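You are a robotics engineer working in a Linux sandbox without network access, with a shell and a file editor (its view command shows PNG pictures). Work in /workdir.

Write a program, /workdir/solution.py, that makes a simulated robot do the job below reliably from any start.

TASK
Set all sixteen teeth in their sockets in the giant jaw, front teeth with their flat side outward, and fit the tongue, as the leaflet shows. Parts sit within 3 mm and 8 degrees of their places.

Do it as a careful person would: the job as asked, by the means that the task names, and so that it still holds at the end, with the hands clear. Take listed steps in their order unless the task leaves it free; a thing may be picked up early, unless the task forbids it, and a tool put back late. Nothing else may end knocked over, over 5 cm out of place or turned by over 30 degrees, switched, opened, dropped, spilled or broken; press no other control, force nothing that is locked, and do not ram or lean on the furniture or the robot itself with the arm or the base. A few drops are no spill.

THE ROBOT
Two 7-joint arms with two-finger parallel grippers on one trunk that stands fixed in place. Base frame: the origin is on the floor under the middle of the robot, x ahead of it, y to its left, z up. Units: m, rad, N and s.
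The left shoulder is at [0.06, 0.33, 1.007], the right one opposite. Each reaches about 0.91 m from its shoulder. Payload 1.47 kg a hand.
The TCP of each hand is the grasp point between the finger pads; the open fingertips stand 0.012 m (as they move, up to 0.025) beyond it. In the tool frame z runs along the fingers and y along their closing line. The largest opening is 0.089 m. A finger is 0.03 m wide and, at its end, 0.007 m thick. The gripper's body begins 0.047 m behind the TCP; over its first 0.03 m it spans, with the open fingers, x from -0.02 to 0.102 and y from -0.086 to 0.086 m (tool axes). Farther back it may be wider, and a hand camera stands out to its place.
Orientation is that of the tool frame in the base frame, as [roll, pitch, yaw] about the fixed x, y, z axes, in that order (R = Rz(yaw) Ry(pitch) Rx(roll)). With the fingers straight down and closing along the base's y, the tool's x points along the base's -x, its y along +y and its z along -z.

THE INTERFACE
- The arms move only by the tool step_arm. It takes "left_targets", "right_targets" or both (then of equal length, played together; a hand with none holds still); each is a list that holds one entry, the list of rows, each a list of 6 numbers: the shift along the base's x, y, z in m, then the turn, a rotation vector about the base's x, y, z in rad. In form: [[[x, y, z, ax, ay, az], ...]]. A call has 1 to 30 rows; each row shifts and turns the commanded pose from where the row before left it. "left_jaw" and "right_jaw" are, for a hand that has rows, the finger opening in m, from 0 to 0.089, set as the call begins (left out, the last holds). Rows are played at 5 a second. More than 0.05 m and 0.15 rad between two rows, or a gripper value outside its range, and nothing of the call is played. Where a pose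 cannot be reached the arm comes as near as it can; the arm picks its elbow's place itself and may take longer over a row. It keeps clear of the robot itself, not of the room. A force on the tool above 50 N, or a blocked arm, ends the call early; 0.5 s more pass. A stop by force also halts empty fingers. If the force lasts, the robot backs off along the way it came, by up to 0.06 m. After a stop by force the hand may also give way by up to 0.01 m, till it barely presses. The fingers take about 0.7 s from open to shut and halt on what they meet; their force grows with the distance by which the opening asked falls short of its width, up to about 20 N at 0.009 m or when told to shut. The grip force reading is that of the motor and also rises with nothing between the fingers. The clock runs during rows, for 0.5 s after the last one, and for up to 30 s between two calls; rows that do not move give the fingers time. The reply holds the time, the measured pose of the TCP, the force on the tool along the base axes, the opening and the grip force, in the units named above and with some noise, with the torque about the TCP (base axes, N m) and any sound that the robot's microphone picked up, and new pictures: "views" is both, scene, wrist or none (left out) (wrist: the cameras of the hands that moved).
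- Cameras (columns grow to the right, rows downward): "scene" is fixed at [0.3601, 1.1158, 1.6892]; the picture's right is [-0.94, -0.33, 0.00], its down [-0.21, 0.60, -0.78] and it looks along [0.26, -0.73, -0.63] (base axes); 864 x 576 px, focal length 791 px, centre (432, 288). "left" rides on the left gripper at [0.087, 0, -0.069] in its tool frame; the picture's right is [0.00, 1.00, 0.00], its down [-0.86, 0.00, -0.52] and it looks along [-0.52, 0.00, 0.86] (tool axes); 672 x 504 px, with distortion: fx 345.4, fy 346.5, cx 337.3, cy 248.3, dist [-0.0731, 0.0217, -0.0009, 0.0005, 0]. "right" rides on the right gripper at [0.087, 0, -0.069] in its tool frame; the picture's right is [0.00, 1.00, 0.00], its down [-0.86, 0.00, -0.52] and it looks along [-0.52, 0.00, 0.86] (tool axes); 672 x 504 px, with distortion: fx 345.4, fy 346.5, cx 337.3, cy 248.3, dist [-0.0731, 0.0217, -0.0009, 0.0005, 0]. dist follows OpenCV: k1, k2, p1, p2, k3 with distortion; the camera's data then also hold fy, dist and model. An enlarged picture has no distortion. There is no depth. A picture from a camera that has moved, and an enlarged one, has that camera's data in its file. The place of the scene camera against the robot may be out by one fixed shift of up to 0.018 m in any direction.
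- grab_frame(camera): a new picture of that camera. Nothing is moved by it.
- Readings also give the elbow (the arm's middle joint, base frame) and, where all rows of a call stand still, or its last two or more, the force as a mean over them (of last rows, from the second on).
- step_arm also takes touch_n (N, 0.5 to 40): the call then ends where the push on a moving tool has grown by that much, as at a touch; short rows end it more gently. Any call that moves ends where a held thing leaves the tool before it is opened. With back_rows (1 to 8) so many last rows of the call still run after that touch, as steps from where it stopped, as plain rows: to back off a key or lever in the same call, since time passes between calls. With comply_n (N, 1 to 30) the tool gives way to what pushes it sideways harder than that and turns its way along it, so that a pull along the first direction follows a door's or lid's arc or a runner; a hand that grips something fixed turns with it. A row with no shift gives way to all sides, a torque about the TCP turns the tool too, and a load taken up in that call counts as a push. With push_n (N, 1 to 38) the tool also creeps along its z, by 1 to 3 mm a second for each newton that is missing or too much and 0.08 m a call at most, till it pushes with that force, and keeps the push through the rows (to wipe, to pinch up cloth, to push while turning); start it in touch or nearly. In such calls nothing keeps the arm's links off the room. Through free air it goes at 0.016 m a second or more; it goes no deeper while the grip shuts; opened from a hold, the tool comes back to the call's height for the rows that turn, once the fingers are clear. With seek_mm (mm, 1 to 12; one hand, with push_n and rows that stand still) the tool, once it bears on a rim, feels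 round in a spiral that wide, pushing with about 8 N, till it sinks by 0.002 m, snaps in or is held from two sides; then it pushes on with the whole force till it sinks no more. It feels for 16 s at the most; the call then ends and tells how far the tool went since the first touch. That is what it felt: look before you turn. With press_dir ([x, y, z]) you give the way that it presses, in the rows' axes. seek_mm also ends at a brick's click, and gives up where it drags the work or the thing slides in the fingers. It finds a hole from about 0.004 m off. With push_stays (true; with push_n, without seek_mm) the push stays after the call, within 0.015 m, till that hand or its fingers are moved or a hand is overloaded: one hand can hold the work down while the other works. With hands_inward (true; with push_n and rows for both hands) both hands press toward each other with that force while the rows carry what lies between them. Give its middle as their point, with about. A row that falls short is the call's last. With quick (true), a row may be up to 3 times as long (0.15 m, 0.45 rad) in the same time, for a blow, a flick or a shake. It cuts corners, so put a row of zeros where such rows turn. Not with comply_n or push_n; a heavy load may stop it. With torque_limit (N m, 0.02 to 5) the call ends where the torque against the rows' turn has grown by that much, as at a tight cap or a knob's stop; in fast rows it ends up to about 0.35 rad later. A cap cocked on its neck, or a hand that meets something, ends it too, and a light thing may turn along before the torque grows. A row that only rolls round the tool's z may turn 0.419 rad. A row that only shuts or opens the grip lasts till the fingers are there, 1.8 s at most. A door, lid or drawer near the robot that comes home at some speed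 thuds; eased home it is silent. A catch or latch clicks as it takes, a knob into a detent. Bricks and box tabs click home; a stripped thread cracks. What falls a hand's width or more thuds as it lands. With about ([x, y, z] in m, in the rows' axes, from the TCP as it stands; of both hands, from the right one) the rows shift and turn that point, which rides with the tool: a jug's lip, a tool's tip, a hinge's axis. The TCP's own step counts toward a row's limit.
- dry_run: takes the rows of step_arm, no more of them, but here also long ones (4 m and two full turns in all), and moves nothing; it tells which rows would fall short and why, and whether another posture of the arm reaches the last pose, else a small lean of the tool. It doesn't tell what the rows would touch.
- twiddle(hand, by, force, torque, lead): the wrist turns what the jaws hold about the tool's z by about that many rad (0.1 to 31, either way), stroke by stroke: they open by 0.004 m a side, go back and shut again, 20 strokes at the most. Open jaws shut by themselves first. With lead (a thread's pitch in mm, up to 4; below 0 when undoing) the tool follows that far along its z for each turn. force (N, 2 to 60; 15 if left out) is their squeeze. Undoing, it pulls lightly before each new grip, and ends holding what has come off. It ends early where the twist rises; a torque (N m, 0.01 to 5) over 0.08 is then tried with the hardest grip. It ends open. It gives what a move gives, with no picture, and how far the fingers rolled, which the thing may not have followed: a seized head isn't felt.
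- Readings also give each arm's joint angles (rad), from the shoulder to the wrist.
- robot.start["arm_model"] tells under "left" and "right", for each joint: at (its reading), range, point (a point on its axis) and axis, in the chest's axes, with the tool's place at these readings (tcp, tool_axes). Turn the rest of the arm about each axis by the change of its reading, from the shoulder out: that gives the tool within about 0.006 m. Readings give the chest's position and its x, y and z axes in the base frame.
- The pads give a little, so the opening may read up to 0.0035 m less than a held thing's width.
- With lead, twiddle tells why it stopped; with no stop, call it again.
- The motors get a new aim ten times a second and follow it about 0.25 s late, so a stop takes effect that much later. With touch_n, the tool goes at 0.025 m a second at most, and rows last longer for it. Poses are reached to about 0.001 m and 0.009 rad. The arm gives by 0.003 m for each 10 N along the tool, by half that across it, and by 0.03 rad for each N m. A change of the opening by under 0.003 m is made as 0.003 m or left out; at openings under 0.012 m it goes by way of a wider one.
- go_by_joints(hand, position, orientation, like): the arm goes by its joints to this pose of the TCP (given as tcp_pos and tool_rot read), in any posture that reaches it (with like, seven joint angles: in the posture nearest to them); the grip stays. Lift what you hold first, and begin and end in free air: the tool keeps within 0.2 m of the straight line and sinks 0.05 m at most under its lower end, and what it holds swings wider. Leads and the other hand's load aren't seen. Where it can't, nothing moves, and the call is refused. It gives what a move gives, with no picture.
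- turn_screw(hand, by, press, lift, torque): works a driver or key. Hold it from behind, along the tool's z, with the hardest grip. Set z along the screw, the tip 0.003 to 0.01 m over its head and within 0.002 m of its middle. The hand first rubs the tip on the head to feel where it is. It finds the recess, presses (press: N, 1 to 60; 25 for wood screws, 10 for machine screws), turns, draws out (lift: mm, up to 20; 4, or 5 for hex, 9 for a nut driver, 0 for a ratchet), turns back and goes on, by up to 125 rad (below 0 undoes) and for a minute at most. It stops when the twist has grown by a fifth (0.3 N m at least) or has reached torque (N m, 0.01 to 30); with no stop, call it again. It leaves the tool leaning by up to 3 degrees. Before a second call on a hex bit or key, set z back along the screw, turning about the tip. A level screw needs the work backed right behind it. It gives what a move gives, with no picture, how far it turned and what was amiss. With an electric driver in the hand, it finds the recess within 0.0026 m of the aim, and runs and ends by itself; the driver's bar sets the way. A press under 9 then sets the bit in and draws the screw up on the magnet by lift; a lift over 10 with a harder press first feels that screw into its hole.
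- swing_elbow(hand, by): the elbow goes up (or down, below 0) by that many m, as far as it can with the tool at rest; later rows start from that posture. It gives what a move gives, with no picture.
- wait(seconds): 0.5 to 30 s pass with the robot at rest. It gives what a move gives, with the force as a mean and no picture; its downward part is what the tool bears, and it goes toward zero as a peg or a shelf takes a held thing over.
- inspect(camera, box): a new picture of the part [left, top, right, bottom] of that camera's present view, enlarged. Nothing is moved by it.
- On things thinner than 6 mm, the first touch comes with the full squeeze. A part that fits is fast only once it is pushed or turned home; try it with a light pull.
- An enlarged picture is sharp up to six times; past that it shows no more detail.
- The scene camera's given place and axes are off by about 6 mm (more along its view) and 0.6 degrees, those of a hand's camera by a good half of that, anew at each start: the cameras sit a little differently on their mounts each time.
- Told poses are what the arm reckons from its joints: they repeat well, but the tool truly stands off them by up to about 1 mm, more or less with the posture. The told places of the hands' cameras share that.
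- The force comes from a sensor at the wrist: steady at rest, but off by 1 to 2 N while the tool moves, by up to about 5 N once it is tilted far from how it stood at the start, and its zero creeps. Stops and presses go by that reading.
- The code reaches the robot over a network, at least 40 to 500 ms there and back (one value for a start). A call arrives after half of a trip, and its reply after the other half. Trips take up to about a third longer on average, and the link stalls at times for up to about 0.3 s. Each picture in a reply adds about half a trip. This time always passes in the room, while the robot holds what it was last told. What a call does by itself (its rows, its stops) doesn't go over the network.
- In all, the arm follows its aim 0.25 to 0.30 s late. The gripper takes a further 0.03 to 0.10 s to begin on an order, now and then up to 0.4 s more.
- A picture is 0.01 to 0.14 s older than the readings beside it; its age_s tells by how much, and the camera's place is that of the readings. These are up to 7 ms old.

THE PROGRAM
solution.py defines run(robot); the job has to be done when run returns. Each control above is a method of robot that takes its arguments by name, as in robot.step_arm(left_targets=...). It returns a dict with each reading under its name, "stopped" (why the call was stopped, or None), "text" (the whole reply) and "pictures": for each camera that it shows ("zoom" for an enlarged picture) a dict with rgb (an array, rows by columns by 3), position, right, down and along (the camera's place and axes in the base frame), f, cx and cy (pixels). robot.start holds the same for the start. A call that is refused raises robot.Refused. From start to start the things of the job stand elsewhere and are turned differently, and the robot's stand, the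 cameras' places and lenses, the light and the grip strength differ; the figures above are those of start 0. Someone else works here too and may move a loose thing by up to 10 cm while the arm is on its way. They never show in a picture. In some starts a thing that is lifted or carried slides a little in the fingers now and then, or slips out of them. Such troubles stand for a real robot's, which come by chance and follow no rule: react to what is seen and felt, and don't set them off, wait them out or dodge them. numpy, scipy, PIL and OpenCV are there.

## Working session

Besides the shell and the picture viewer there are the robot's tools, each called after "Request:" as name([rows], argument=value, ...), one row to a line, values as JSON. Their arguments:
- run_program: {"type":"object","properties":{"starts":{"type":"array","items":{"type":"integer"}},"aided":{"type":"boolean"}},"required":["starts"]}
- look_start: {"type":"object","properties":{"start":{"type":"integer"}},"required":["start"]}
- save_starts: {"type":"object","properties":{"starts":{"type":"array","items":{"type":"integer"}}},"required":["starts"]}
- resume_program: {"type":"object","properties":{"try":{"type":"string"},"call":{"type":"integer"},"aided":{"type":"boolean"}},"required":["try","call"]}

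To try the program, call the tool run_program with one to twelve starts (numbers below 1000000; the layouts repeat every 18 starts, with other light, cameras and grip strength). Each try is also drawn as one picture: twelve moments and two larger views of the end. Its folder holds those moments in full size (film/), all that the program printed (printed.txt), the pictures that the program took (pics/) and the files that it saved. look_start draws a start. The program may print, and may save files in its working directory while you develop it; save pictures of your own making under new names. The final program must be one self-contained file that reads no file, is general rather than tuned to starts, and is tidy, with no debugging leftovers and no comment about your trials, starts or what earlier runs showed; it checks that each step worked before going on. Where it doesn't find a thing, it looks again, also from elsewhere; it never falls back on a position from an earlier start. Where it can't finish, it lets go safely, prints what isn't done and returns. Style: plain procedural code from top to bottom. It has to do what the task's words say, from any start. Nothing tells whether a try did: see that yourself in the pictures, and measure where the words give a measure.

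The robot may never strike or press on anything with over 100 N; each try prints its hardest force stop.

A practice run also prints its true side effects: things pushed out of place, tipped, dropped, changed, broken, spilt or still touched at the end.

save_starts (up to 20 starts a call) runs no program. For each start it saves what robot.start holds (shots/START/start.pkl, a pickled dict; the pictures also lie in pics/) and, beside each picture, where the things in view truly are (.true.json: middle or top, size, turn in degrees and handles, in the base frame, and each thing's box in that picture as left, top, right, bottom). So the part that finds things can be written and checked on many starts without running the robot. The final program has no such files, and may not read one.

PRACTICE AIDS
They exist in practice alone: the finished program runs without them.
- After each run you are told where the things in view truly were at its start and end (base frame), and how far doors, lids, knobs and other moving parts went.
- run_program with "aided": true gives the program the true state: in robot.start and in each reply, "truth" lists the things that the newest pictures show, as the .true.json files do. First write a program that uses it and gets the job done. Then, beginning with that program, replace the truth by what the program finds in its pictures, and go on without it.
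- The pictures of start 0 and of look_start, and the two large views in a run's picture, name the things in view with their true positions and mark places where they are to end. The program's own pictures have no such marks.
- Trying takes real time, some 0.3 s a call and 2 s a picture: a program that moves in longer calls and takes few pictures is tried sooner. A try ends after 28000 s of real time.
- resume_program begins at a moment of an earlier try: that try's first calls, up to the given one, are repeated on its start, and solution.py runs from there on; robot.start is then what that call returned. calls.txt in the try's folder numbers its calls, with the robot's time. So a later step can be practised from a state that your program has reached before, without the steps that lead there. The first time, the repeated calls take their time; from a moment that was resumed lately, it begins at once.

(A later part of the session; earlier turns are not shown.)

Request:
run_program(starts=[123,124,125,126,127,128])

```text
start 123: the program ran to its end; ended at 870 s after 515 calls; force stops 0; side effects: none; picture: runs/032_start123/film.png
truly, at the start (base frame, m): giant jaw middle [0.74, 0.03, 0.762], turned -90.0 degrees; incisor tooth middle [0.649, 0.307, 0.772], turned -88.0 degrees; incisor tooth middle [0.711, 0.254, 0.772], turned -88.0 degrees; incisor tooth middle [0.623, -0.11, 0.767], turned -148.0 degrees; incisor tooth middle [0.72, -0.142, 0.772], turned -90.0 degrees; canine tooth middle [0.78, 0.384, 0.774], turned -73.0 degrees; canine tooth middle [0.66, -0.307, 0.774], turned -90.0 degrees; premolar tooth middle [0.651, 0.252, 0.77], turned -88.0 degrees; premolar tooth middle [0.713, 0.199, 0.77], turned -88.0 degrees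; premolar tooth middle [0.668, -0.107, 0.765], turned 82.0 degrees; premolar tooth middle [0.76, -0.201, 0.765], turned 88.0 degrees; molar tooth middle [0.648, 0.362, 0.769], turned -88.0 degrees; molar tooth middle [0.653, 0.197, 0.769], turned -88.0 degrees; molar tooth middle [0.709, 0.309, 0.769], turned -88.0 degrees; molar tooth middle [0.66, -0.197, 0.769], turned -90.0 degrees; molar tooth middle [0.72, -0.252, 0.769], turned -90.0 degrees
truly, at the end (base frame, m): giant jaw middle [0.74, 0.03, 0.762], turned -90.0 degrees; incisor tooth middle [0.668, 0.005, 0.786], turned -53.0 degrees; incisor tooth middle [0.659, 0.039, 0.786], turned -104.0 degrees; incisor tooth middle [0.659, 0.021, 0.786], turned -76.0 degrees; incisor tooth middle [0.667, 0.055, 0.786], turned -124.0 degrees; canine tooth middle [0.682, 0.07, 0.789], turned -142.0 degrees; canine tooth middle [0.682, -0.01, 0.789], turned -38.0 degrees; premolar tooth middle [0.702, 0.083, 0.784], turned 28.0 degrees; premolar tooth middle [0.723, 0.092, 0.784], turned 20.0 degrees; premolar tooth middle [0.701, -0.023, 0.784], turned -28.0 degrees; premolar tooth middle [0.722, -0.032, 0.784], turned -21.0 degrees; molar tooth middle [0.751, 0.1, 0.783], turned -166.0 degrees; molar tooth middle [0.786, 0.108, 0.783], turned 8.0 degrees; molar tooth middle [0.821, 0.11, 0.783], turned 3.0 degrees; molar tooth middle [0.751, -0.041, 0.783], turned 166.0 degrees; molar tooth middle [0.821, -0.05, 0.783], turned 178.0 degrees
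All sixteen teeth and the tongue are in place.

start 124: the program ran to its end; ended at 798 s after 503 calls; force stops 0; side effects: none; picture: runs/032_start124/film.png
truly, at the start (base frame, m): giant jaw middle [0.74, 0.08, 0.762], turned -90.0 degrees; incisor tooth middle [0.794, 0.417, 0.772], turned 142.0 degrees; incisor tooth middle [0.704, 0.308, 0.772], turned -90.0 degrees; incisor tooth middle [0.632, -0.202, 0.772], turned -92.0 degrees; incisor tooth middle [0.697, -0.095, 0.772], turned -92.0 degrees; canine tooth middle [0.704, 0.418, 0.774], turned -90.0 degrees; canine tooth middle [0.63, -0.257, 0.774], turned -92.0 degrees; premolar tooth middle [0.644, 0.307, 0.77], turned -90.0 degrees; premolar tooth middle [0.704, 0.253, 0.77], turned -90.0 degrees; premolar tooth middle [0.637, -0.092, 0.77], turned -92.0 degrees; premolar tooth middle [0.694, -0.15, 0.77], turned -92.0 degrees; molar tooth middle [0.644, 0.418, 0.769], turned -90.0 degrees; molar tooth middle [0.644, 0.253, 0.769], turned -90.0 degrees; molar tooth middle [0.704, 0.363, 0.769], turned -90.0 degrees; molar tooth middle [0.635, -0.147, 0.769], turned -92.0 degrees; molar tooth middle [0.692, -0.204, 0.769], turned -92.0 degrees
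truly, at the end (base frame, m): giant jaw middle [0.74, 0.08, 0.762], turned -90.0 degrees; incisor tooth middle [0.667, 0.055, 0.786], turned -54.0 degrees; incisor tooth middle [0.667, 0.105, 0.786], turned -126.0 degrees; incisor tooth middle [0.659, 0.071, 0.786], turned -75.0 degrees; incisor tooth middle [0.659, 0.089, 0.786], turned -104.0 degrees; canine tooth middle [0.682, 0.04, 0.789], turned -38.0 degrees; canine tooth middle [0.682, 0.12, 0.789], turned -141.0 degrees; premolar tooth middle [0.702, 0.133, 0.784], turned 28.0 degrees; premolar tooth middle [0.723, 0.142, 0.784], turned 21.0 degrees; premolar tooth middle [0.702, 0.027, 0.784], turned -28.0 degrees; premolar tooth middle [0.723, 0.018, 0.784], turned 160.0 degrees; molar tooth middle [0.751, 0.009, 0.783], turned 166.0 degrees; molar tooth middle [0.786, 0.157, 0.783], turned 8.0 degrees; molar tooth middle [0.821, 0.16, 0.783], turned -178.0 degrees; molar tooth middle [0.751, 0.151, 0.783], turned 14.0 degrees; molar tooth middle [0.821, 0.0, 0.783], turned 178.0 degrees
All sixteen teeth and the tongue are in place.

start 125: the program ran to its end; ended at 843 s after 556 calls; force stops 0; side effects: none; picture: runs/032_start125/film.png
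truly, at the start (base frame, m): giant jaw middle [0.722, 0.028, 0.762], turned -91.0 degrees; incisor tooth middle [0.644, 0.313, 0.772], turned -90.0 degrees; incisor tooth middle [0.704, 0.258, 0.772], turned -90.0 degrees; incisor tooth middle [0.664, -0.259, 0.772], turned -87.0 degrees; incisor tooth middle [0.76, -0.208, 0.767], turned -159.0 degrees; canine tooth middle [0.704, 0.368, 0.774], turned -90.0 degrees; canine tooth middle [0.667, -0.314, 0.774], turned -87.0 degrees; premolar tooth middle [0.644, 0.257, 0.77], turned -90.0 degrees; premolar tooth middle [0.704, 0.203, 0.77], turned -90.0 degrees; premolar tooth middle [0.658, -0.15, 0.77], turned -87.0 degrees; premolar tooth middle [0.721, -0.201, 0.77], turned -87.0 degrees; molar tooth middle [0.644, 0.368, 0.769], turned -90.0 degrees; molar tooth middle [0.644, 0.203, 0.769], turned -90.0 degrees; molar tooth middle [0.823, 0.409, 0.754], turned 29.0 degrees; molar tooth middle [0.661, -0.205, 0.769], turned -87.0 degrees; molar tooth middle [0.724, -0.256, 0.769], turned -87.0 degrees
truly, at the end (base frame, m): giant jaw middle [0.722, 0.028, 0.762], turned -91.0 degrees; incisor tooth middle [0.641, 0.02, 0.786], turned -76.0 degrees; incisor tooth middle [0.641, 0.038, 0.786], turned -105.0 degrees; incisor tooth middle [0.649, 0.004, 0.786], turned -54.0 degrees; incisor tooth middle [0.649, 0.054, 0.786], turned -128.0 degrees; canine tooth middle [0.663, -0.011, 0.789], turned -39.0 degrees; canine tooth middle [0.664, 0.069, 0.789], turned -143.0 degrees; premolar tooth middle [0.684, 0.081, 0.784], turned 26.0 degrees; premolar tooth middle [0.706, 0.091, 0.784], turned 20.0 degrees; premolar tooth middle [0.682, -0.024, 0.784], turned 151.0 degrees; premolar tooth middle [0.703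, -0.034, 0.784], turned 159.0 degrees; molar tooth middle [0.734, 0.098, 0.783], turned -166.0 degrees; molar tooth middle [0.769, 0.104, 0.783], turned 7.0 degrees; molar tooth middle [0.803, 0.107, 0.783], turned 2.0 degrees; molar tooth middle [0.732, -0.043, 0.783], turned 166.0 degrees; molar tooth middle [0.766, -0.05, 0.783], turned 171.0 degrees
All sixteen teeth and the tongue are in place.

start 126: the program ran to its end; ended at 1587 s after 1062 calls; force stops 0; side effects: none; picture: runs/032_start126/film.png
truly, at the start (base frame, m): giant jaw middle [0.725, 0.124, 0.762], turned -93.0 degrees; incisor tooth middle [0.644, 0.413, 0.772], turned -90.0 degrees; incisor tooth middle [0.704, 0.358, 0.772], turned -90.0 degrees; incisor tooth middle [0.691, -0.164, 0.772], turned -85.0 degrees; incisor tooth middle [0.654, -0.187, 0.767], turned 103.0 degrees; canine tooth middle [0.704, 0.468, 0.774], turned -90.0 degrees; canine tooth middle [0.697, -0.219, 0.774], turned -85.0 degrees; premolar tooth middle [0.644, 0.357, 0.77], turned -90.0 degrees; premolar tooth middle [0.704, 0.303, 0.77], turned -90.0 degrees; premolar tooth middle [0.681, -0.055, 0.77], turned -85.0 degrees; premolar tooth middle [0.746, -0.104, 0.77], turned -85.0 degrees; molar tooth middle [0.644, 0.467, 0.769], turned -90.0 degrees; molar tooth middle [0.885, 0.499, 0.764], turned -21.0 degrees; molar tooth middle [0.704, 0.413, 0.769], turned -90.0 degrees; molar tooth middle [0.686, -0.11, 0.769], turned -85.0 degrees; molar tooth middle [0.751, -0.159, 0.769], turned -85.0 degrees
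truly, at the end (base frame, m): giant jaw middle [0.725, 0.124, 0.762], turned -93.0 degrees; incisor tooth middle [0.644, 0.119, 0.786], turned -78.0 degrees; incisor tooth middle [0.651, 0.102, 0.786], turned -56.0 degrees; incisor tooth middle [0.653, 0.153, 0.786], turned -128.0 degrees; incisor tooth middle [0.645, 0.137, 0.786], turned -108.0 degrees; canine tooth middle [0.665, 0.087, 0.789], turned -40.0 degrees; canine tooth middle [0.669, 0.167, 0.789], turned -145.0 degrees; premolar tooth middle [0.688, 0.178, 0.784], turned -156.0 degrees; premolar tooth middle [0.711, 0.187, 0.784], turned 17.0 degrees; premolar tooth middle [0.684, 0.073, 0.784], turned -30.0 degrees; premolar tooth middle [0.705, 0.063, 0.784], turned 158.0 degrees; molar tooth middle [0.738, 0.194, 0.783], turned -169.0 degrees; molar tooth middle [0.865, 0.579, 0.764], turned -25.0 degrees; molar tooth middle [0.774, 0.199, 0.783], turned -175.0 degrees; molar tooth middle [0.732, 0.053, 0.783], turned -17.0 degrees; molar tooth middle [0.767, 0.044, 0.783], turned 170.0 degrees
Not fitted: 1 x molar

start 127: the program ran to its end; ended at 1100 s after 702 calls; force stops 0; side effects: none; picture: runs/032_start127/film.png
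truly, at the start (base frame, m): giant jaw middle [0.74, 0.23, 0.762], turned -90.0 degrees; incisor tooth middle [0.644, 0.513, 0.772], turned -90.0 degrees; incisor tooth middle [0.753, 0.587, 0.772], turned 78.0 degrees; incisor tooth middle [0.62, -0.058, 0.767], turned 139.0 degrees; incisor tooth middle [0.62, 0.093, 0.767], turned 103.0 degrees; canine tooth middle [0.704, 0.568, 0.774], turned -90.0 degrees; canine tooth middle [0.664, -0.11, 0.774], turned -90.0 degrees; premolar tooth middle [0.644, 0.457, 0.77], turned -90.0 degrees; premolar tooth middle [0.704, 0.403, 0.77], turned -90.0 degrees; premolar tooth middle [0.665, 0.055, 0.77], turned -90.0 degrees; premolar tooth middle [0.726, 0.094, 0.751], turned -101.0 degrees; molar tooth middle [0.644, 0.568, 0.769], turned -90.0 degrees; molar tooth middle [0.644, 0.403, 0.769], turned -90.0 degrees; molar tooth middle [0.704, 0.513, 0.769], turned -90.0 degrees; molar tooth middle [0.665, 0.0, 0.769], turned -90.0 degrees; molar tooth middle [0.724, -0.055, 0.769], turned -90.0 degrees
truly, at the end (base frame, m): giant jaw middle [0.74, 0.23, 0.762], turned -90.0 degrees; incisor tooth middle [0.659, 0.221, 0.786], turned -75.0 degrees; incisor tooth middle [0.667, 0.205, 0.786], turned -53.0 degrees; incisor tooth middle [0.659, 0.239, 0.786], turned -104.0 degrees; incisor tooth middle [0.668, 0.255, 0.786], turned -127.0 degrees; canine tooth middle [0.682, 0.27, 0.789], turned -141.0 degrees; canine tooth middle [0.682, 0.19, 0.789], turned -38.0 degrees; premolar tooth middle [0.701, 0.282, 0.784], turned -153.0 degrees; premolar tooth middle [0.723, 0.292, 0.784], turned -159.0 degrees; premolar tooth middle [0.702, 0.178, 0.784], turned -28.0 degrees; premolar tooth middle [0.723, 0.168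, 0.784], turned 159.0 degrees; molar tooth middle [0.786, 0.307, 0.783], turned -172.0 degrees; molar tooth middle [0.752, 0.3, 0.783], turned -166.0 degrees; molar tooth middle [0.786, 0.153, 0.783], turned 172.0 degrees; molar tooth middle [0.751, 0.159, 0.783], turned -14.0 degrees; molar tooth middle [0.821, 0.15, 0.783], turned -2.0 degrees
All sixteen teeth and the tongue are in place.

start 128: the program ran to its end; ended at 868 s after 517 calls; force stops 0; side effects: none; picture: runs/032_start128/film.png
truly, at the start (base frame, m): giant jaw middle [0.74, 0.13, 0.762], turned -90.0 degrees; incisor tooth middle [0.604, 0.441, 0.767], turned 148.0 degrees; incisor tooth middle [0.784, 0.458, 0.772], turned 134.0 degrees; incisor tooth middle [0.76, -0.052, 0.767], turned -73.0 degrees; incisor tooth middle [0.72, -0.042, 0.772], turned -90.0 degrees; canine tooth middle [0.704, 0.468, 0.774], turned -90.0 degrees; canine tooth middle [0.66, -0.207, 0.774], turned -90.0 degrees; premolar tooth middle [0.644, 0.357, 0.77], turned -90.0 degrees; premolar tooth middle [0.704, 0.303, 0.77], turned -90.0 degrees; premolar tooth middle [0.66, -0.043, 0.77], turned -90.0 degrees; premolar tooth middle [0.72, -0.098, 0.77], turned -90.0 degrees; molar tooth middle [0.644, 0.468, 0.769], turned -90.0 degrees; molar tooth middle [0.644, 0.303, 0.769], turned -90.0 degrees; molar tooth middle [0.704, 0.413, 0.769], turned -90.0 degrees; molar tooth middle [0.66, -0.097, 0.769], turned -90.0 degrees; molar tooth middle [0.72, -0.152, 0.769], turned -90.0 degrees
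truly, at the end (base frame, m): giant jaw middle [0.74, 0.13, 0.762], turned -90.0 degrees; incisor tooth middle [0.659, 0.139, 0.786], turned -104.0 degrees; incisor tooth middle [0.667, 0.104, 0.786], turned -53.0 degrees; incisor tooth middle [0.659, 0.121, 0.786], turned -76.0 degrees; incisor tooth middle [0.668, 0.155, 0.786], turned -125.0 degrees; canine tooth middle [0.682, 0.09, 0.789], turned -38.0 degrees; canine tooth middle [0.682, 0.17, 0.789], turned -142.0 degrees; premolar tooth middle [0.701, 0.182, 0.784], turned -152.0 degrees; premolar tooth middle [0.723, 0.192, 0.784], turned 20.0 degrees; premolar tooth middle [0.701, 0.077, 0.784], turned -28.0 degrees; premolar tooth middle [0.723, 0.068, 0.784], turned 159.0 degrees; molar tooth middle [0.786, 0.207, 0.783], turned -172.0 degrees; molar tooth middle [0.751, 0.201, 0.783], turned 14.0 degrees; molar tooth middle [0.82, 0.211, 0.783], turned -178.0 degrees; molar tooth middle [0.751, 0.06, 0.783], turned -14.0 degrees; molar tooth middle [0.82, 0.05, 0.783], turned 177.0 degrees
All sixteen teeth and the tongue are in place.
```

```bash
cd /workdir && ls runs/032_start126 && cat runs/032_start126/printed.txt && wc -l runs/032_start126/calls.txt && head -30 runs/032_start126/calls.txt | cut -c1-220
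```

```text
calls.txt
film
film.png
pics
printed.txt
solution.py
Not fitted: 1 x molar
1062 runs/032_start126/calls.txt
1 3.6 s go_by_joints
2 7.5 s go_by_joints
3 9.2 s step_arm
4 9.4 s grab_frame
5 9.8 s grab_frame
6 11.8 s step_arm
7 12.1 s grab_frame
8 12.4 s grab_frame
9 14.3 s step_arm
10 14.6 s grab_frame
11 14.9 s grab_frame
12 17.1 s step_arm
13 17.3 s grab_frame
14 17.7 s grab_frame
15 19.7 s step_arm
16 20.0 s grab_frame
17 20.4 s grab_frame
18 22.6 s step_arm
19 22.9 s grab_frame
20 23.2 s grab_frame
21 25.9 s step_arm
22 26.1 s grab_frame
23 26.5 s grab_frame
24 29.1 s step_arm
25 29.4 s grab_frame
26 29.8 s grab_frame
27 31.9 s step_arm
28 32.1 s grab_frame
29 32.5 s grab_frame
30 34.6 s step_arm
```

View /workdir/runs/032_start126/film.png

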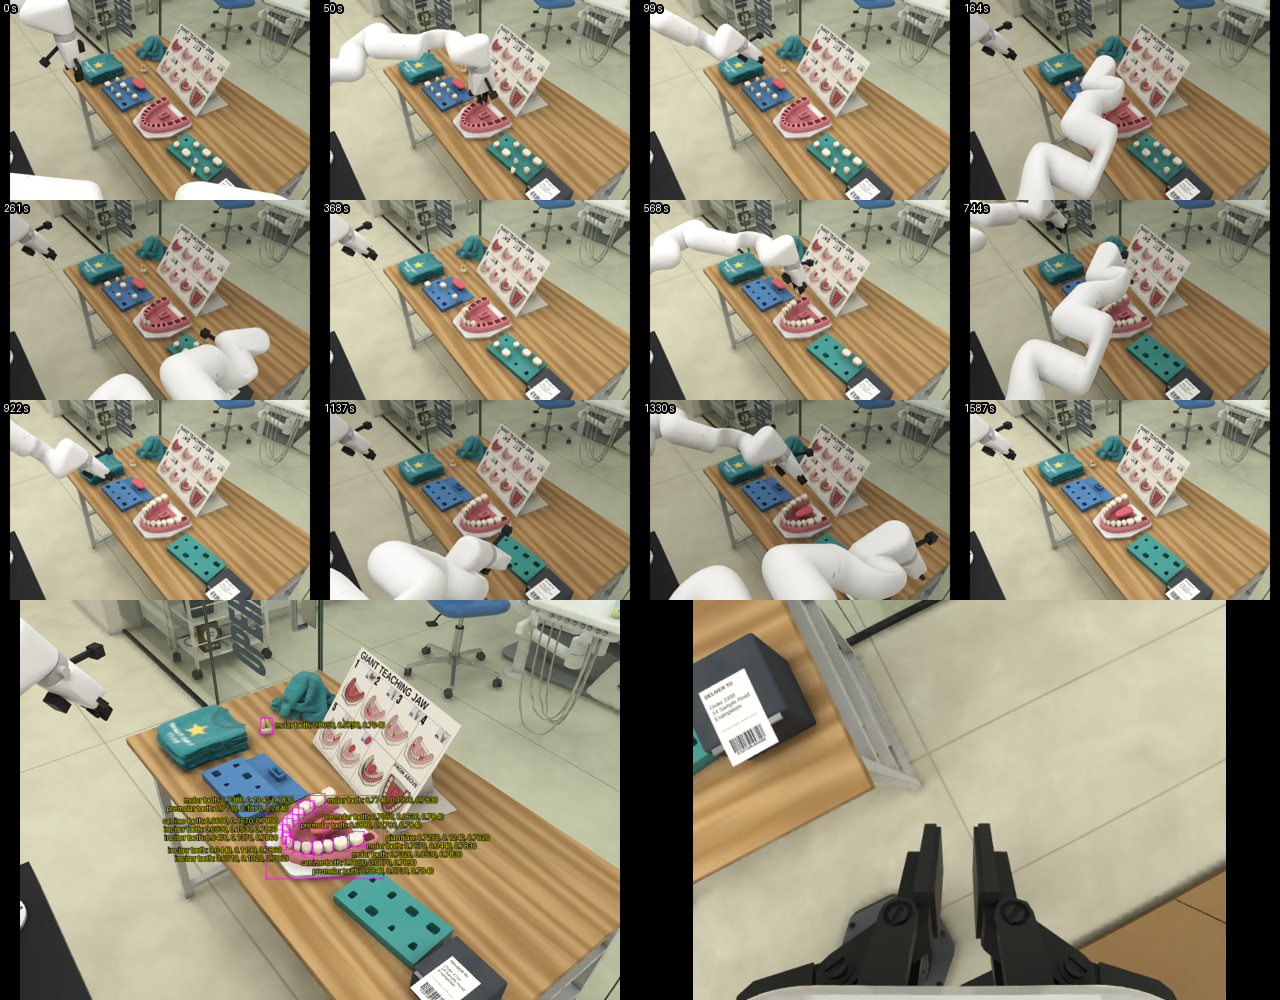

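```bash
cd /workdir && sed -n 1,420p solution.py
```

```text
"""Sets the sixteen teeth and the tongue into the giant teaching jaw.

The hand cameras sweep the table and are calibrated on the jaw. Every part is located by fitting its
outline in several pictures. A planner picks a grip that is free and within reach both where the part
is and where it goes, by way of an empty tray hole or the table where one grip will not do.
Poses are 4 x 4 matrices; model sizes are in mm, all else in m and rad.
"""
from types import SimpleNamespace

import cv2
import numpy as np
from scipy import ndimage
from scipy.spatial.transform import Rotation

MM, DEG = 1e-3, np.pi / 180
TABLE = 0.74
inv, norm = np.linalg.inv, np.linalg.norm
cv2.setNumThreads(1)


# ---------------------------------------------------------------- geometry

def frame(turn=(0, 0, 0), at=(0, 0, 0)):
    """Pose(s) from rotation vector(s) and position(s)."""
    turn, at = np.asarray(turn, float), np.asarray(at, float)
    T = np.zeros(np.broadcast_shapes(turn.shape[:-1], at.shape[:-1]) + (4, 4))
    T[..., :3, :3] = Rotation.from_rotvec(turn.reshape(-1, 3)).as_matrix().reshape(turn.shape + (3,))
    T[..., :3, 3], T[..., 3, 3] = at, 1
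    return T


def carry(T, points):
    """Points given in the frame T, in the frame that T is given in."""
    return np.asarray(points) @ np.swapaxes(T[..., :3, :3], -1, -2) + T[..., None, :3, 3]


def raised(T, height):
    return frame(at=[0, 0, height]) @ T


def turn_of(T):
    """Rotation vector of a pose."""
    return Rotation.from_matrix(T[..., :3, :3]).as_rotvec()


def apart(A, B):
    """Distance and angle between poses."""
    cosine = ((A[..., :3, :3] * B[..., :3, :3]).sum((-1, -2)) - 1) / 2
    return norm(A[..., :3, 3] - B[..., :3, 3], axis=-1), np.arccos(np.clip(cosine, -1, 1))


def close(A, B, mm, degrees):
    distance, angle = apart(A, B)
    return (distance < mm * MM) & (angle < degrees * DEG)


def grid(*axes):
    return np.stack(np.meshgrid(*axes, indexing='ij'), -1).reshape(-1, len(axes))


def box(xs, ys, zs):
    """All points with these coordinates in mm."""
    return grid(xs, ys, zs) * MM


def ring(z, half, front, back, power, taper, count=24):
    """A level superellipse that is wider toward +y by the taper."""
    angle = np.arange(count) * 2 * np.pi / count
    u, w = (np.sign(c) * abs(c) ** (2 / power) for c in (np.cos(angle), np.sin(angle)))
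    return np.c_[half * u * (1 + taper * w), (front - back + (front + back) * w) / 2, np.full(count, z)] * MM


def loft(*rings):
    return np.vstack([ring(*r) for r in rings])


# ---------------------------------------------------------------- colours

def whiteness(c):
    return (1.7 * c.min(-1) - 0.7 * c.max(-1)) / 120


def darkness(c):
    return -np.log(c.max(-1) + 10)


def redness(c):
    return 2 * np.log((c[..., 0] + 5) / (c[..., 1] + 5))


def coolness(c):
    return np.log((c[..., 1] + c[..., 2] + 20) / (2 * c[..., 0] + 20))


def likeness(c):
    """For rows of colours that start inside a thing: falls as the colour changes."""
    c = np.log(c + 10)
    return -1.5 * norm(c - c[..., :3, :].mean(-2, keepdims=True), axis=-1)


OTHER, WOOD, PALE, RED, BLUE, TEAL, UNSEEN = range(7)


def colour_classes(rgb):
    r, g, b = np.moveaxis(rgb, -1, 0)
    top, low = np.maximum(np.maximum(r, g), b), np.minimum(np.minimum(r, g), b)
    return np.select([(low > 0.74 * top) & (top > 80),
                      (r > 1.3 * g) & (b > 0.88 * g) & (r > 45),
                      (r > 1.14 * g) & (r < 1.42 * g) & (g > 1.3 * b) & (g < 1.75 * b) & (r > 45),
                      (b > 1.5 * r) & (b > 1.25 * g) & (b > 40),
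                      (g > 1.5 * r) & (b < 1.25 * g) & (g > 35)],
                     [PALE, RED, WOOD, BLUE, TEAL], OTHER).astype(np.uint8)


def white_balance(views):
    """Gains that give the table its standard colour."""
    r, g, b = np.vstack([v['rgb'][::4, ::4].reshape(-1, 3) for v in views]).T + 1.0
    wood = (r > g) & (r < 1.6 * g) & (g > 1.2 * b) & (r > 50)
    if wood.sum() < 500:
        return np.ones(3, np.float32)
    return np.float32([1.235 / np.median((r / g)[wood]), 1, np.median((g / b)[wood]) / 1.47])


# ---------------------------------------------------------------- the kit
# A part's origin is the tip of its root; z runs up to the crown and y points out of the mouth.
# The rim is that of its socket; a part with two ends fits either way round.
# Fallen over, it lies at one of a few tilts, each given with how rare it is.
# Its feature is the colour that marks its outline, its field the size that a close picture of it shows.

X, Y, Z = np.eye(3)
KINDS = {
    'incisor': dict(
        crown=loft((25.9, 5.5, 7.2, 7.2, 3, .19), (27, 5.9, 7.4, 7.4, 3, .2), (29.6, 6.7, 8.3, 8.3, 3, .24),
                   (33.3, 7.6, 8.7, 8.4, 3, .23), (38.9, 8.2, 8.2, 7.7, 3, .25), (42, 8.9, 7.2, 3.3, 3, .07),
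                   (47, 9.05, 5.7, 1.2, 3, .06), (50.6, 8.85, 5.1, .6, 3, .05), (53.8, 7.9, 4.5, -2.4, 3, .05)),
        root=loft((0, 1.8, 3, 3, 4, .25), (1.5, 2.6, 4.1, 4.1, 4, .25), (26, 5.05, 6.5, 6.5, 4, .25)),
        rim=ring(0, 5.3, 6.64, 6.64, 5, .26), ends=1, lies=((80, 3), (180, 15))),
    'canine': dict(
        crown=loft((26.2, 7.1, 9.5, 9.5, 2.5, .2), (27, 7.5, 9.85, 9.5, 2.5, .2), (30, 8.4, 10.7, 10.7, 2.5, .18),
                   (34, 9.7, 11.3, 11.2, 2.5, .17), (39.8, 10.7, 11.3, 10.7, 2.5, .15), (44, 10.8, 10.4, 9.1, 2.5, .12),
                   (48, 10.3, 9.3, 6.7, 2.5, .1), (53.8, 6.8, 7.6, 2.3, 2.5, .1), (58.8, 1.9, 5.9, -2.8, 2.5, .1)),
        root=loft((0, 2.6, 4.3, 4.3, 4, .23), (1.5, 3.6, 5.6, 5.6, 4, .23), (26, 6.8, 8.9, 8.9, 4, .23)),
        rim=ring(0, 6.96, 9, 9, 5, .23), ends=1, lies=((80, 3), (180, 15))),
    'premolar': dict(
        crown=loft((25.8, 7.1, 10.6, 10.6, 2.5, 0), (27.4, 9.2, 11.1, 11.1, 2.5, 0), (31.8, 10.6, 12.7, 12.7, 2.5, 0),
                   (34, 10.85, 12.8, 12.8, 2.5, 0), (39.5, 11.1, 12.75, 12.75, 2.5, 0), (43.6, 10.6, 12, 12, 2.6, 0),
                   (44.9, 8.9, 11.7, 11.7, 2.8, 0), (47.1, 4.9, 10.4, 10.4, 3.2, 0), (49.6, .1, 8.9, 8.9, 3.7, 0)),
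        root=loft((0, 2.7, 4.9, 4.9, 4, 0), (1.5, 3.7, 6.2, 6.2, 4, 0), (26, 6.8, 9.9, 9.9, 4, 0)),
        rim=ring(0, 7.2, 10.16, 10.16, 4.7, 0), ends=2, lies=((80, 3), (180, 15))),
    'molar': dict(
        crown=loft((25.9, 13.7, 11, 11, 3.15, 0), (27.3, 14.7, 12.7, 12.7, 3.15, 0), (31.5, 16.2, 14.7, 14.7, 3.15, 0),
                   (34.1, 16.7, 14.8, 14.8, 3.15, 0), (39, 16.9, 14.7, 14.7, 3.15, 0), (42.4, 16.3, 13.8, 13.8, 3.2, 0),
                   (44.6, 14.6, 12.4, 12.4, 4.3, 0), (47.4, 10.7, 9.8, 9.8, 9.5, 0)),
        root=loft((0, 8.7, 5.4, 5.4, 4, 0), (1.5, 9.8, 6.7, 6.7, 4, 0), (26, 13.5, 10.6, 10.6, 4, 0)),
        rim=ring(0, 13.7, 10.75, 10.75, 4.8, 0), ends=2, lies=((80, 3), (180, 6))),
    'tongue': dict(
        crown=loft(*[(z, a, f, f, 2.8, -.1) for z, a, f in ((18.5, 12.6, 25), (20, 17.3, 35), (24, 22.5, 43.2),
                     (28, 23.7, 46.1), (32, 23.4, 45.2), (36, 21.8, 41.4), (38.5, 18, 32.8), (40, 5, 12))]),
        root=loft((0, 6.5, 17, 17, 12, 0), (19, 8.2, 19.5, 19.5, 12, 0)),
        rim=ring(0, 7.74, 18.23, 18.23, 12, 0), ends=1, lies=((42, 3), (57, 3), (175, 3))),
}
for name, kind in KINDS.items():
    kind['feature'], kind['field'] = (redness, 0.13) if name == 'tongue' else (whiteness, 0.07)
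    kind['body'] = np.vstack([kind['crown'], kind['root']])
    kind['middle'] = (kind['crown'].min(0) + kind['crown'].max(0)) / 2
TEETH = list(KINDS)[:4]

# The jaw's frame lies on the table under its middle, with x toward its back.
ARCH = [('incisor', -80.5, 9.1, 14.2), ('incisor', -72.5, 25.5, 36.5), ('canine', -57.8, 40.1, 52.1),
        ('premolar', -38.3, 52.4, 62.3), ('premolar', -16.7, 62, 69.4), ('molar', 11.6, 70.7, 76.1),
        ('molar', 46.6, 77.2, 82.1), ('molar', 81.3, 80.2, 88.2)]
SOCKETS = [dict(kind=name, depth=0.025, T=frame([0, 0, (90 - side * out) * DEG], [u * MM, side * v * MM, 0.019]))
           for name, u, v, out in ARCH for side in (1, -1)]
SOCKETS.append(dict(kind='tongue', depth=0.0163, T=frame([0, 0, 90 * DEG], [0.0259, 0, 0.018])))
JAW_BASE = np.vstack([ring(z, *[15.6] * 3, 2, 0) + [u * MM, side * v * MM, 0] for z in (0, 14.2)
                      for u, v in ((-95.1, 49), (-14.2, 97.1), (95.3, 94.5)) for side in (1, -1)])
TRAY_BLOCK = box((-59.2, 59.2), (-109.7, 109.7), (0, 24.7))
TRAY_BODIES = {TEAL: [TRAY_BLOCK], BLUE: [TRAY_BLOCK, box((-59.2, 131.3), (-109.7, 109.7), (0, 4.7))]}
TONGUE_HOLDER = box((90, 118), (-24.5, 24.5), (0, 22))
HOLES = [dict(kind=TEETH[number], depth=0.0197, T=frame([0, 0, 90 * DEG], at * MM), on=colour)
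         for colour, numbers in ((TEAL, (1, 0, 3, 2, 3, 3, 2, 0)), (BLUE, (3, 2, 0, 3, 2, 0, 3, 1)))
         for number, at in zip(numbers, grid((-30, 30), (-82.5, -27.5, 27.5, 82.5), (5,)))]


def rim_of(socket):
    return carry(raised(socket['T'], socket['depth']), KINDS[socket['kind']]['rim'])


def jaw_solids():
    """Convex pieces that enclose the jaw: base, floor, tongue mount and the gum from socket to socket."""
    posts = []
    for s in SOCKETS[14::-2] + SOCKETS[1:16:2]:
        a, f = KINDS[s['kind']]['rim'].max(0)[:2] / MM
        posts.append(carry(s['T'], loft((25.3, a + 6, f + 3.5, f + 3.5, 5, 0), (15, a + 6, f + 7, f + 7, 5, 0),
                                        (5, a + 6, f + 10, f + 10, 5, 0))))
    floor = np.vstack(posts) * [1, 1, 0] + [0, 0, 0.018]
    return [JAW_BASE, floor, box((1, 51), (-14.5, 14.5), (0, 37))] + [np.vstack(p) for p in zip(posts, posts[1:])]


JAW_SOLIDS = jaw_solids()

# ---------------------------------------------------------------- the robot's build

SHOULDER = {'left': np.array([0.06, 0.33, 1.007]), 'right': np.array([0.06, -0.33, 1.007])}
HANDS = list(SHOULDER)
FINGERS_DOWN = frame([np.pi, 0, 0])
# A hand's errors are the turn and the shift of the camera on its mount, and the shift of the hand from its told place.
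ERROR_SPREAD = np.array([.4, .4, .4, 3, 3, 4, .7, .7, .7]) * np.repeat([DEG, MM, MM], 3)


def fingertip(width):
    """How far the fingertips stand beyond the TCP at this opening."""
    return np.sqrt(0.055 ** 2 - (width / 2 - 0.009) ** 2) - 0.03004


def finger_shapes(width):
    """Convex pieces that enclose the fingers, in the tool frame."""
    tip, gap = fingertip(width) / MM, width / 2 / MM
    shapes = [box((-15.5, 15.5), (gap - .3, gap + 8), (tip + 1.5, tip - 38)),
              box((-9, 9), (gap, gap + 13.5), (tip - 7, tip - 45)),
              np.r_[box((-15, 15), (gap, gap + 22), (tip - 38,)), box((-15, 15), (0, gap + 50), (tip - 72,))]]
    return [s * [1, side, 1] for s in shapes for side in (1, -1)]


# ---------------------------------------------------------------- pictures

def make_view(picture, hand, tool, width, errors, gain):
    """An undistorted picture with its camera's pose and a mask of what the fingers hide."""
    u, _, vt = np.linalg.svd(np.c_[picture['right'], picture['down'], picture['along']])
    told = frame(at=picture['position'])
    told[:3, :3] = u @ vt
    rgb, f, centre = picture['rgb'], picture['f'], np.array([picture['cx'], picture['cy']]) - 0.5
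    if 'dist' in picture:
        raw, even = (np.array([[f, 0, centre[0]], [0, fy, centre[1]], [0, 0, 1]]) for fy in (picture['fy'], f))
        rgb = cv2.undistort(rgb, raw, np.array(picture['dist']), None, even)
    view = dict(rgb=cv2.GaussianBlur(rgb, (0, 0), 0.6), f=f, centre=centre, hand=hand, tool=tool, width=width,
                told=told, gain=gain)
    return corrected(view, errors)


def corrected(view, errors):
    """Corrects the view's pose for the errors of its hand."""
    view['T'] = frame(at=errors[6:]) @ view['told'] @ frame(errors[:3], errors[3:6])
    view['hidden'] = np.zeros(view['rgb'].shape[:2], np.uint8)
    view['hidden'][int(view['centre'][1] + 0.67 * view['f']):] = 1
    for shape in finger_shapes(view['width']):
        paint(view['hidden'], project(view, carry(view['tool'], shape)))
    return view


def paint(image, points, value=1):
    """Fills the convex hull of the points."""
    hull = cv2.convexHull(np.clip(points, -1e4, 1e4).astype(np.float32))
    cv2.fillConvexPoly(image, np.round(hull * 16).astype(np.int32), value, shift=4)


def project(view, points):
    q = (points - view['T'][:3, 3]) @ view['T'][:3, :3]
    return q[..., :2] / np.maximum(q[..., 2:], 0.01) * view['f'] + view['centre']


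def sample(image, uv, outside=0, mode=cv2.INTER_NEAREST):
    uv = uv.astype(np.float32)
    return cv2.remap(image, uv[..., 0], uv[..., 1], mode, borderValue=outside)


def classes(view):
    """The colour class of each pixel."""
    if 'classes' not in view:
        view['classes'] = colour_classes(view['rgb'] * view['gain'])
    return np.where(view['hidden'], np.uint8(UNSEEN), view['classes'])


def edges(view, body, feature, reach, count=32):
    """Looks for the outline of a convex body within reach of where it is expected.

    One row per visible outline point: the point, the normal of the plane through the camera and the edge found,
    the point's distance from that plane, and 1 if there was an edge at all.
    """
    uv, eye, axes = project(view, body), view['T'][:3, 3], view['T'][:3, :3]
    if (uv.max(0) < 0).any() or (uv.min(0) > view['hidden'].shape[::-1]).any():
        return np.zeros((0, 8))
    a = cv2.convexHull(uv.astype(np.float32), returnPoints=False)[:, 0]
    b = np.r_[a[1:], a[0]]
    side = uv[b] - uv[a]
    length = np.hypot(*side.T) + 1e-9
    run = np.cumsum(length)
    along = (np.arange(count) + 0.5) / count * run[-1]
    k = np.searchsorted(run, along)
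    points = body[b[k]] + (body[a[k]] - body[b[k]]) * ((run[k] - along) / length[k])[:, None]
    pixel, out = project(view, points), side[k, ::-1] * [1, -1] / length[k, None]
    span = max(reach * view['f'] / max((points[0] - eye) @ axes[:, 2], 0.03), 1.5)
    offset = np.arange(-12, 13) * (span + 1) / 12
    lag = max(1, int(round(11 / (span + 1))))
    probes = pixel[:, None] + out[:, None] * offset[:, None]
    seen = sample(view['hidden'], probes, 1).max(1) == 0
    profile = feature(sample(view['rgb'], probes, 0, cv2.INTER_LINEAR) * view['gain'])
    drop, offset = profile[:, :-2 * lag] - profile[:, 2 * lag:], offset[lag:-lag]
    best = (drop * np.exp(-0.5 * (offset / span) ** 2)).argmax(1)[:, None]
    step = np.take_along_axis(drop, best, 1)
    weight = np.maximum(drop - step / 2, 0) * (abs(np.arange(len(offset)) - best) <= lag + 1) + 1e-9
    edge = pixel + out * (weight @ offset / weight.sum(1))[:, None]
    normal = np.c_[out, -((edge - view['centre']) * out).sum(1) / view['f']] @ axes.T
    normal /= norm(normal, axis=1)[:, None] + 1e-12
    return np.c_[points, normal, ((eye - points) * normal).sum(1), step > 0.12][seen]


def outlines(views, T, shapes, reach):
    """The edges of a thing in all views. A shape is a convex body, its colour feature and a count of points."""
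    return np.vstack([np.zeros((0, 8))] + [edges(v, carry(T, body), feature, reach, count)
                                           for v in views for body, feature, count in shapes])


def motion_rows(found, pivot):
    """How a small turn about the pivot and a small shift close each gap."""
    return np.c_[np.cross(found[:, :3] - pivot, found[:, 3:6]), found[:, 3:6]]


def in_axes(rows, T):
    """The same rows for a turn and a shift in the axes of T."""
    return (rows.reshape(-1, 3) @ T[:3, :3]).reshape(-1, 6)


def robust_step(rows, gaps, valid, scale, spread, pull):
    """Least squares that disregards stray edges; the answer keeps near `pull` within about `spread`."""
    step = np.zeros(len(spread))
    for wide in (3, 1.5, 1):
        weight = valid / (1 + ((gaps - rows @ step) / (wide * scale)) ** 2) ** 2 / (0.4 * MM) ** 2
        step = np.linalg.solve(rows.T * weight @ rows + np.diag(spread ** -2.), rows.T @ (weight * gaps)
                               + pull / spread ** 2)
    return step


def agreement(found, slack=0.6 * MM):
    """Share of the visible outline that lies on an edge."""
    return (found[:, 7] / (1 + (found[:, 6] / slack) ** 2)).sum() / max(len(found), 12)


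def fit(views, T, shapes, reaches, spread, pivot=(0, 0, 0)):
    """Moves a thing onto its edges. `spread` is how far it may turn and shift, in its own axes."""
    spread, total = np.array(spread) * np.repeat([DEG, MM], 3), np.zeros(6)
    for reach in np.array(reaches) * MM:
        found = outlines(views, T, shapes, reach)
        rows = in_axes(motion_rows(found, carry(T, [pivot])[0]), T)
        step = robust_step(rows, found[:, 6], found[:, 7], reach / 3, spread, -total)
        total += step
        T = T @ frame(step[:3], step[3:] + pivot) @ frame(at=-np.array(pivot))
    return T, outlines(views, T, shapes, 1.5 * MM)


# ---------------------------------------------------------------- the table, the jaw and the trays

CELL = 0.004
ON_TABLE = (.01, .01, 20, 50, 50, .01)
LOW_CLUTTER = 0.08
MAP_X, MAP_Y = np.arange(0.40, 1.16, CELL), np.arange(-0.70, 0.90, CELL)


def on_grid(points, cell=CELL):
    """Column and row of points on the map."""
    return (points[..., 1::-1] - [MAP_Y[0], MAP_X[0]]) / cell


def on_plane(view, image, z, outside):
    """The image as it falls on the level plane z, on the map's grid (rows along x)."""
    corner = np.array([MAP_X[0], MAP_Y[0], z]) - view['T'][:3, 3]
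    lens = np.array([[view['f'], 0, view['centre'][0]], [0, view['f'], view['centre'][1]], [0, 0, 1]])
    to_pixel = lens @ view['T'][:3, :3].T @ np.c_[[0, CELL, 0], [CELL, 0, 0], corner]
    return cv2.warpPerspective(image, to_pixel, (len(MAP_Y), len(MAP_X)), borderValue=outside,
                               flags=cv2.INTER_NEAREST | cv2.WARP_INVERSE_MAP)


def colour_share(views, z, colour, covers=()):
    """For each cell of the map, the share of views that see this colour there, not counting what covers it."""
    seen = np.array([on_plane(v, classes(v), z, UNSEEN) for v in views])
    counted = ~np.isin(seen, (UNSEEN,) + covers)
    return ((seen == colour).sum(0) / np.maximum(counted.sum(0), 2)).astype(np.float32)


def places(share, body, turns):
    """The few poses on the table at which the body's footprint best matches a patch of the map."""
    best, turned = np.zeros_like(share), np.zeros_like(share)
    for turn in turns:
        inside = np.zeros((91, 91), np.uint8)
        paint(inside, carry(frame([0, 0, turn]), body)[:, 1::-1] / CELL + 45)
        border = cv2.dilate(inside, np.ones((7, 7), np.uint8)) - inside
        match = cv2.filter2D(share, -1, inside / inside.sum() - border / border.sum(), borderType=cv2.BORDER_CONSTANT)
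        turned[match > best] = turn
        best = np.maximum(best, match)
    peaks = np.argwhere((best == ndimage.maximum_filter(best, 41)) & (best > 0.3))
    return [frame([0, 0, turned[i, j]], [MAP_X[i], MAP_Y[j], TABLE]) for i, j in peaks[:6]]


def find_on_table(views, share, body, shapes, turns):
    """Pose of a big flat thing, from a map of its colour, or None."""
    best, pose = 0.35, None
    for T in places(share, body, turns):
        T, _ = fit(views, T, shapes[:1], (12, 10, 6), ON_TABLE)
        T, found = fit(views, T, shapes, (4, 3, 2), ON_TABLE)
        if agreement(found, 2 * MM) > best:
            best, pose = agreement(found, 2 * MM), T
    return pose


def jaw_shapes(taken):
    """The jaw's base and the rims of all sockets but those taken."""
    return [(JAW_BASE, whiteness, 100)] + [(rim_of(s), darkness, 14) for i, s in enumerate(SOCKETS) if i not in taken]


def find_jaw(views, taken):
    gum = colour_share(views, TABLE + 0.025, RED)
    return find_on_table(views, gum, JAW_SOLIDS[1], jaw_shapes(taken), np.arange(-180, 180, 4) * DEG)


def sighting(view, jaw):
    """Fits the jaw in one view alone. Gives points of its outline in its own frame, and in the camera's axes the
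    normals of the planes in which they are seen; none if the jaw does not show well."""
    shapes, spread = jaw_shapes(()), (1, 1, 3, 15, 15, 8)
    starts = jaw, fit([view], jaw, shapes[:1], (12, 10, 8, 6), spread)[0]
    T, found = max((fit([view], T, shapes, (5, 4, 3, 2, 1.5), spread) for T in starts), key=lambda f: agreement(f[1]))
```

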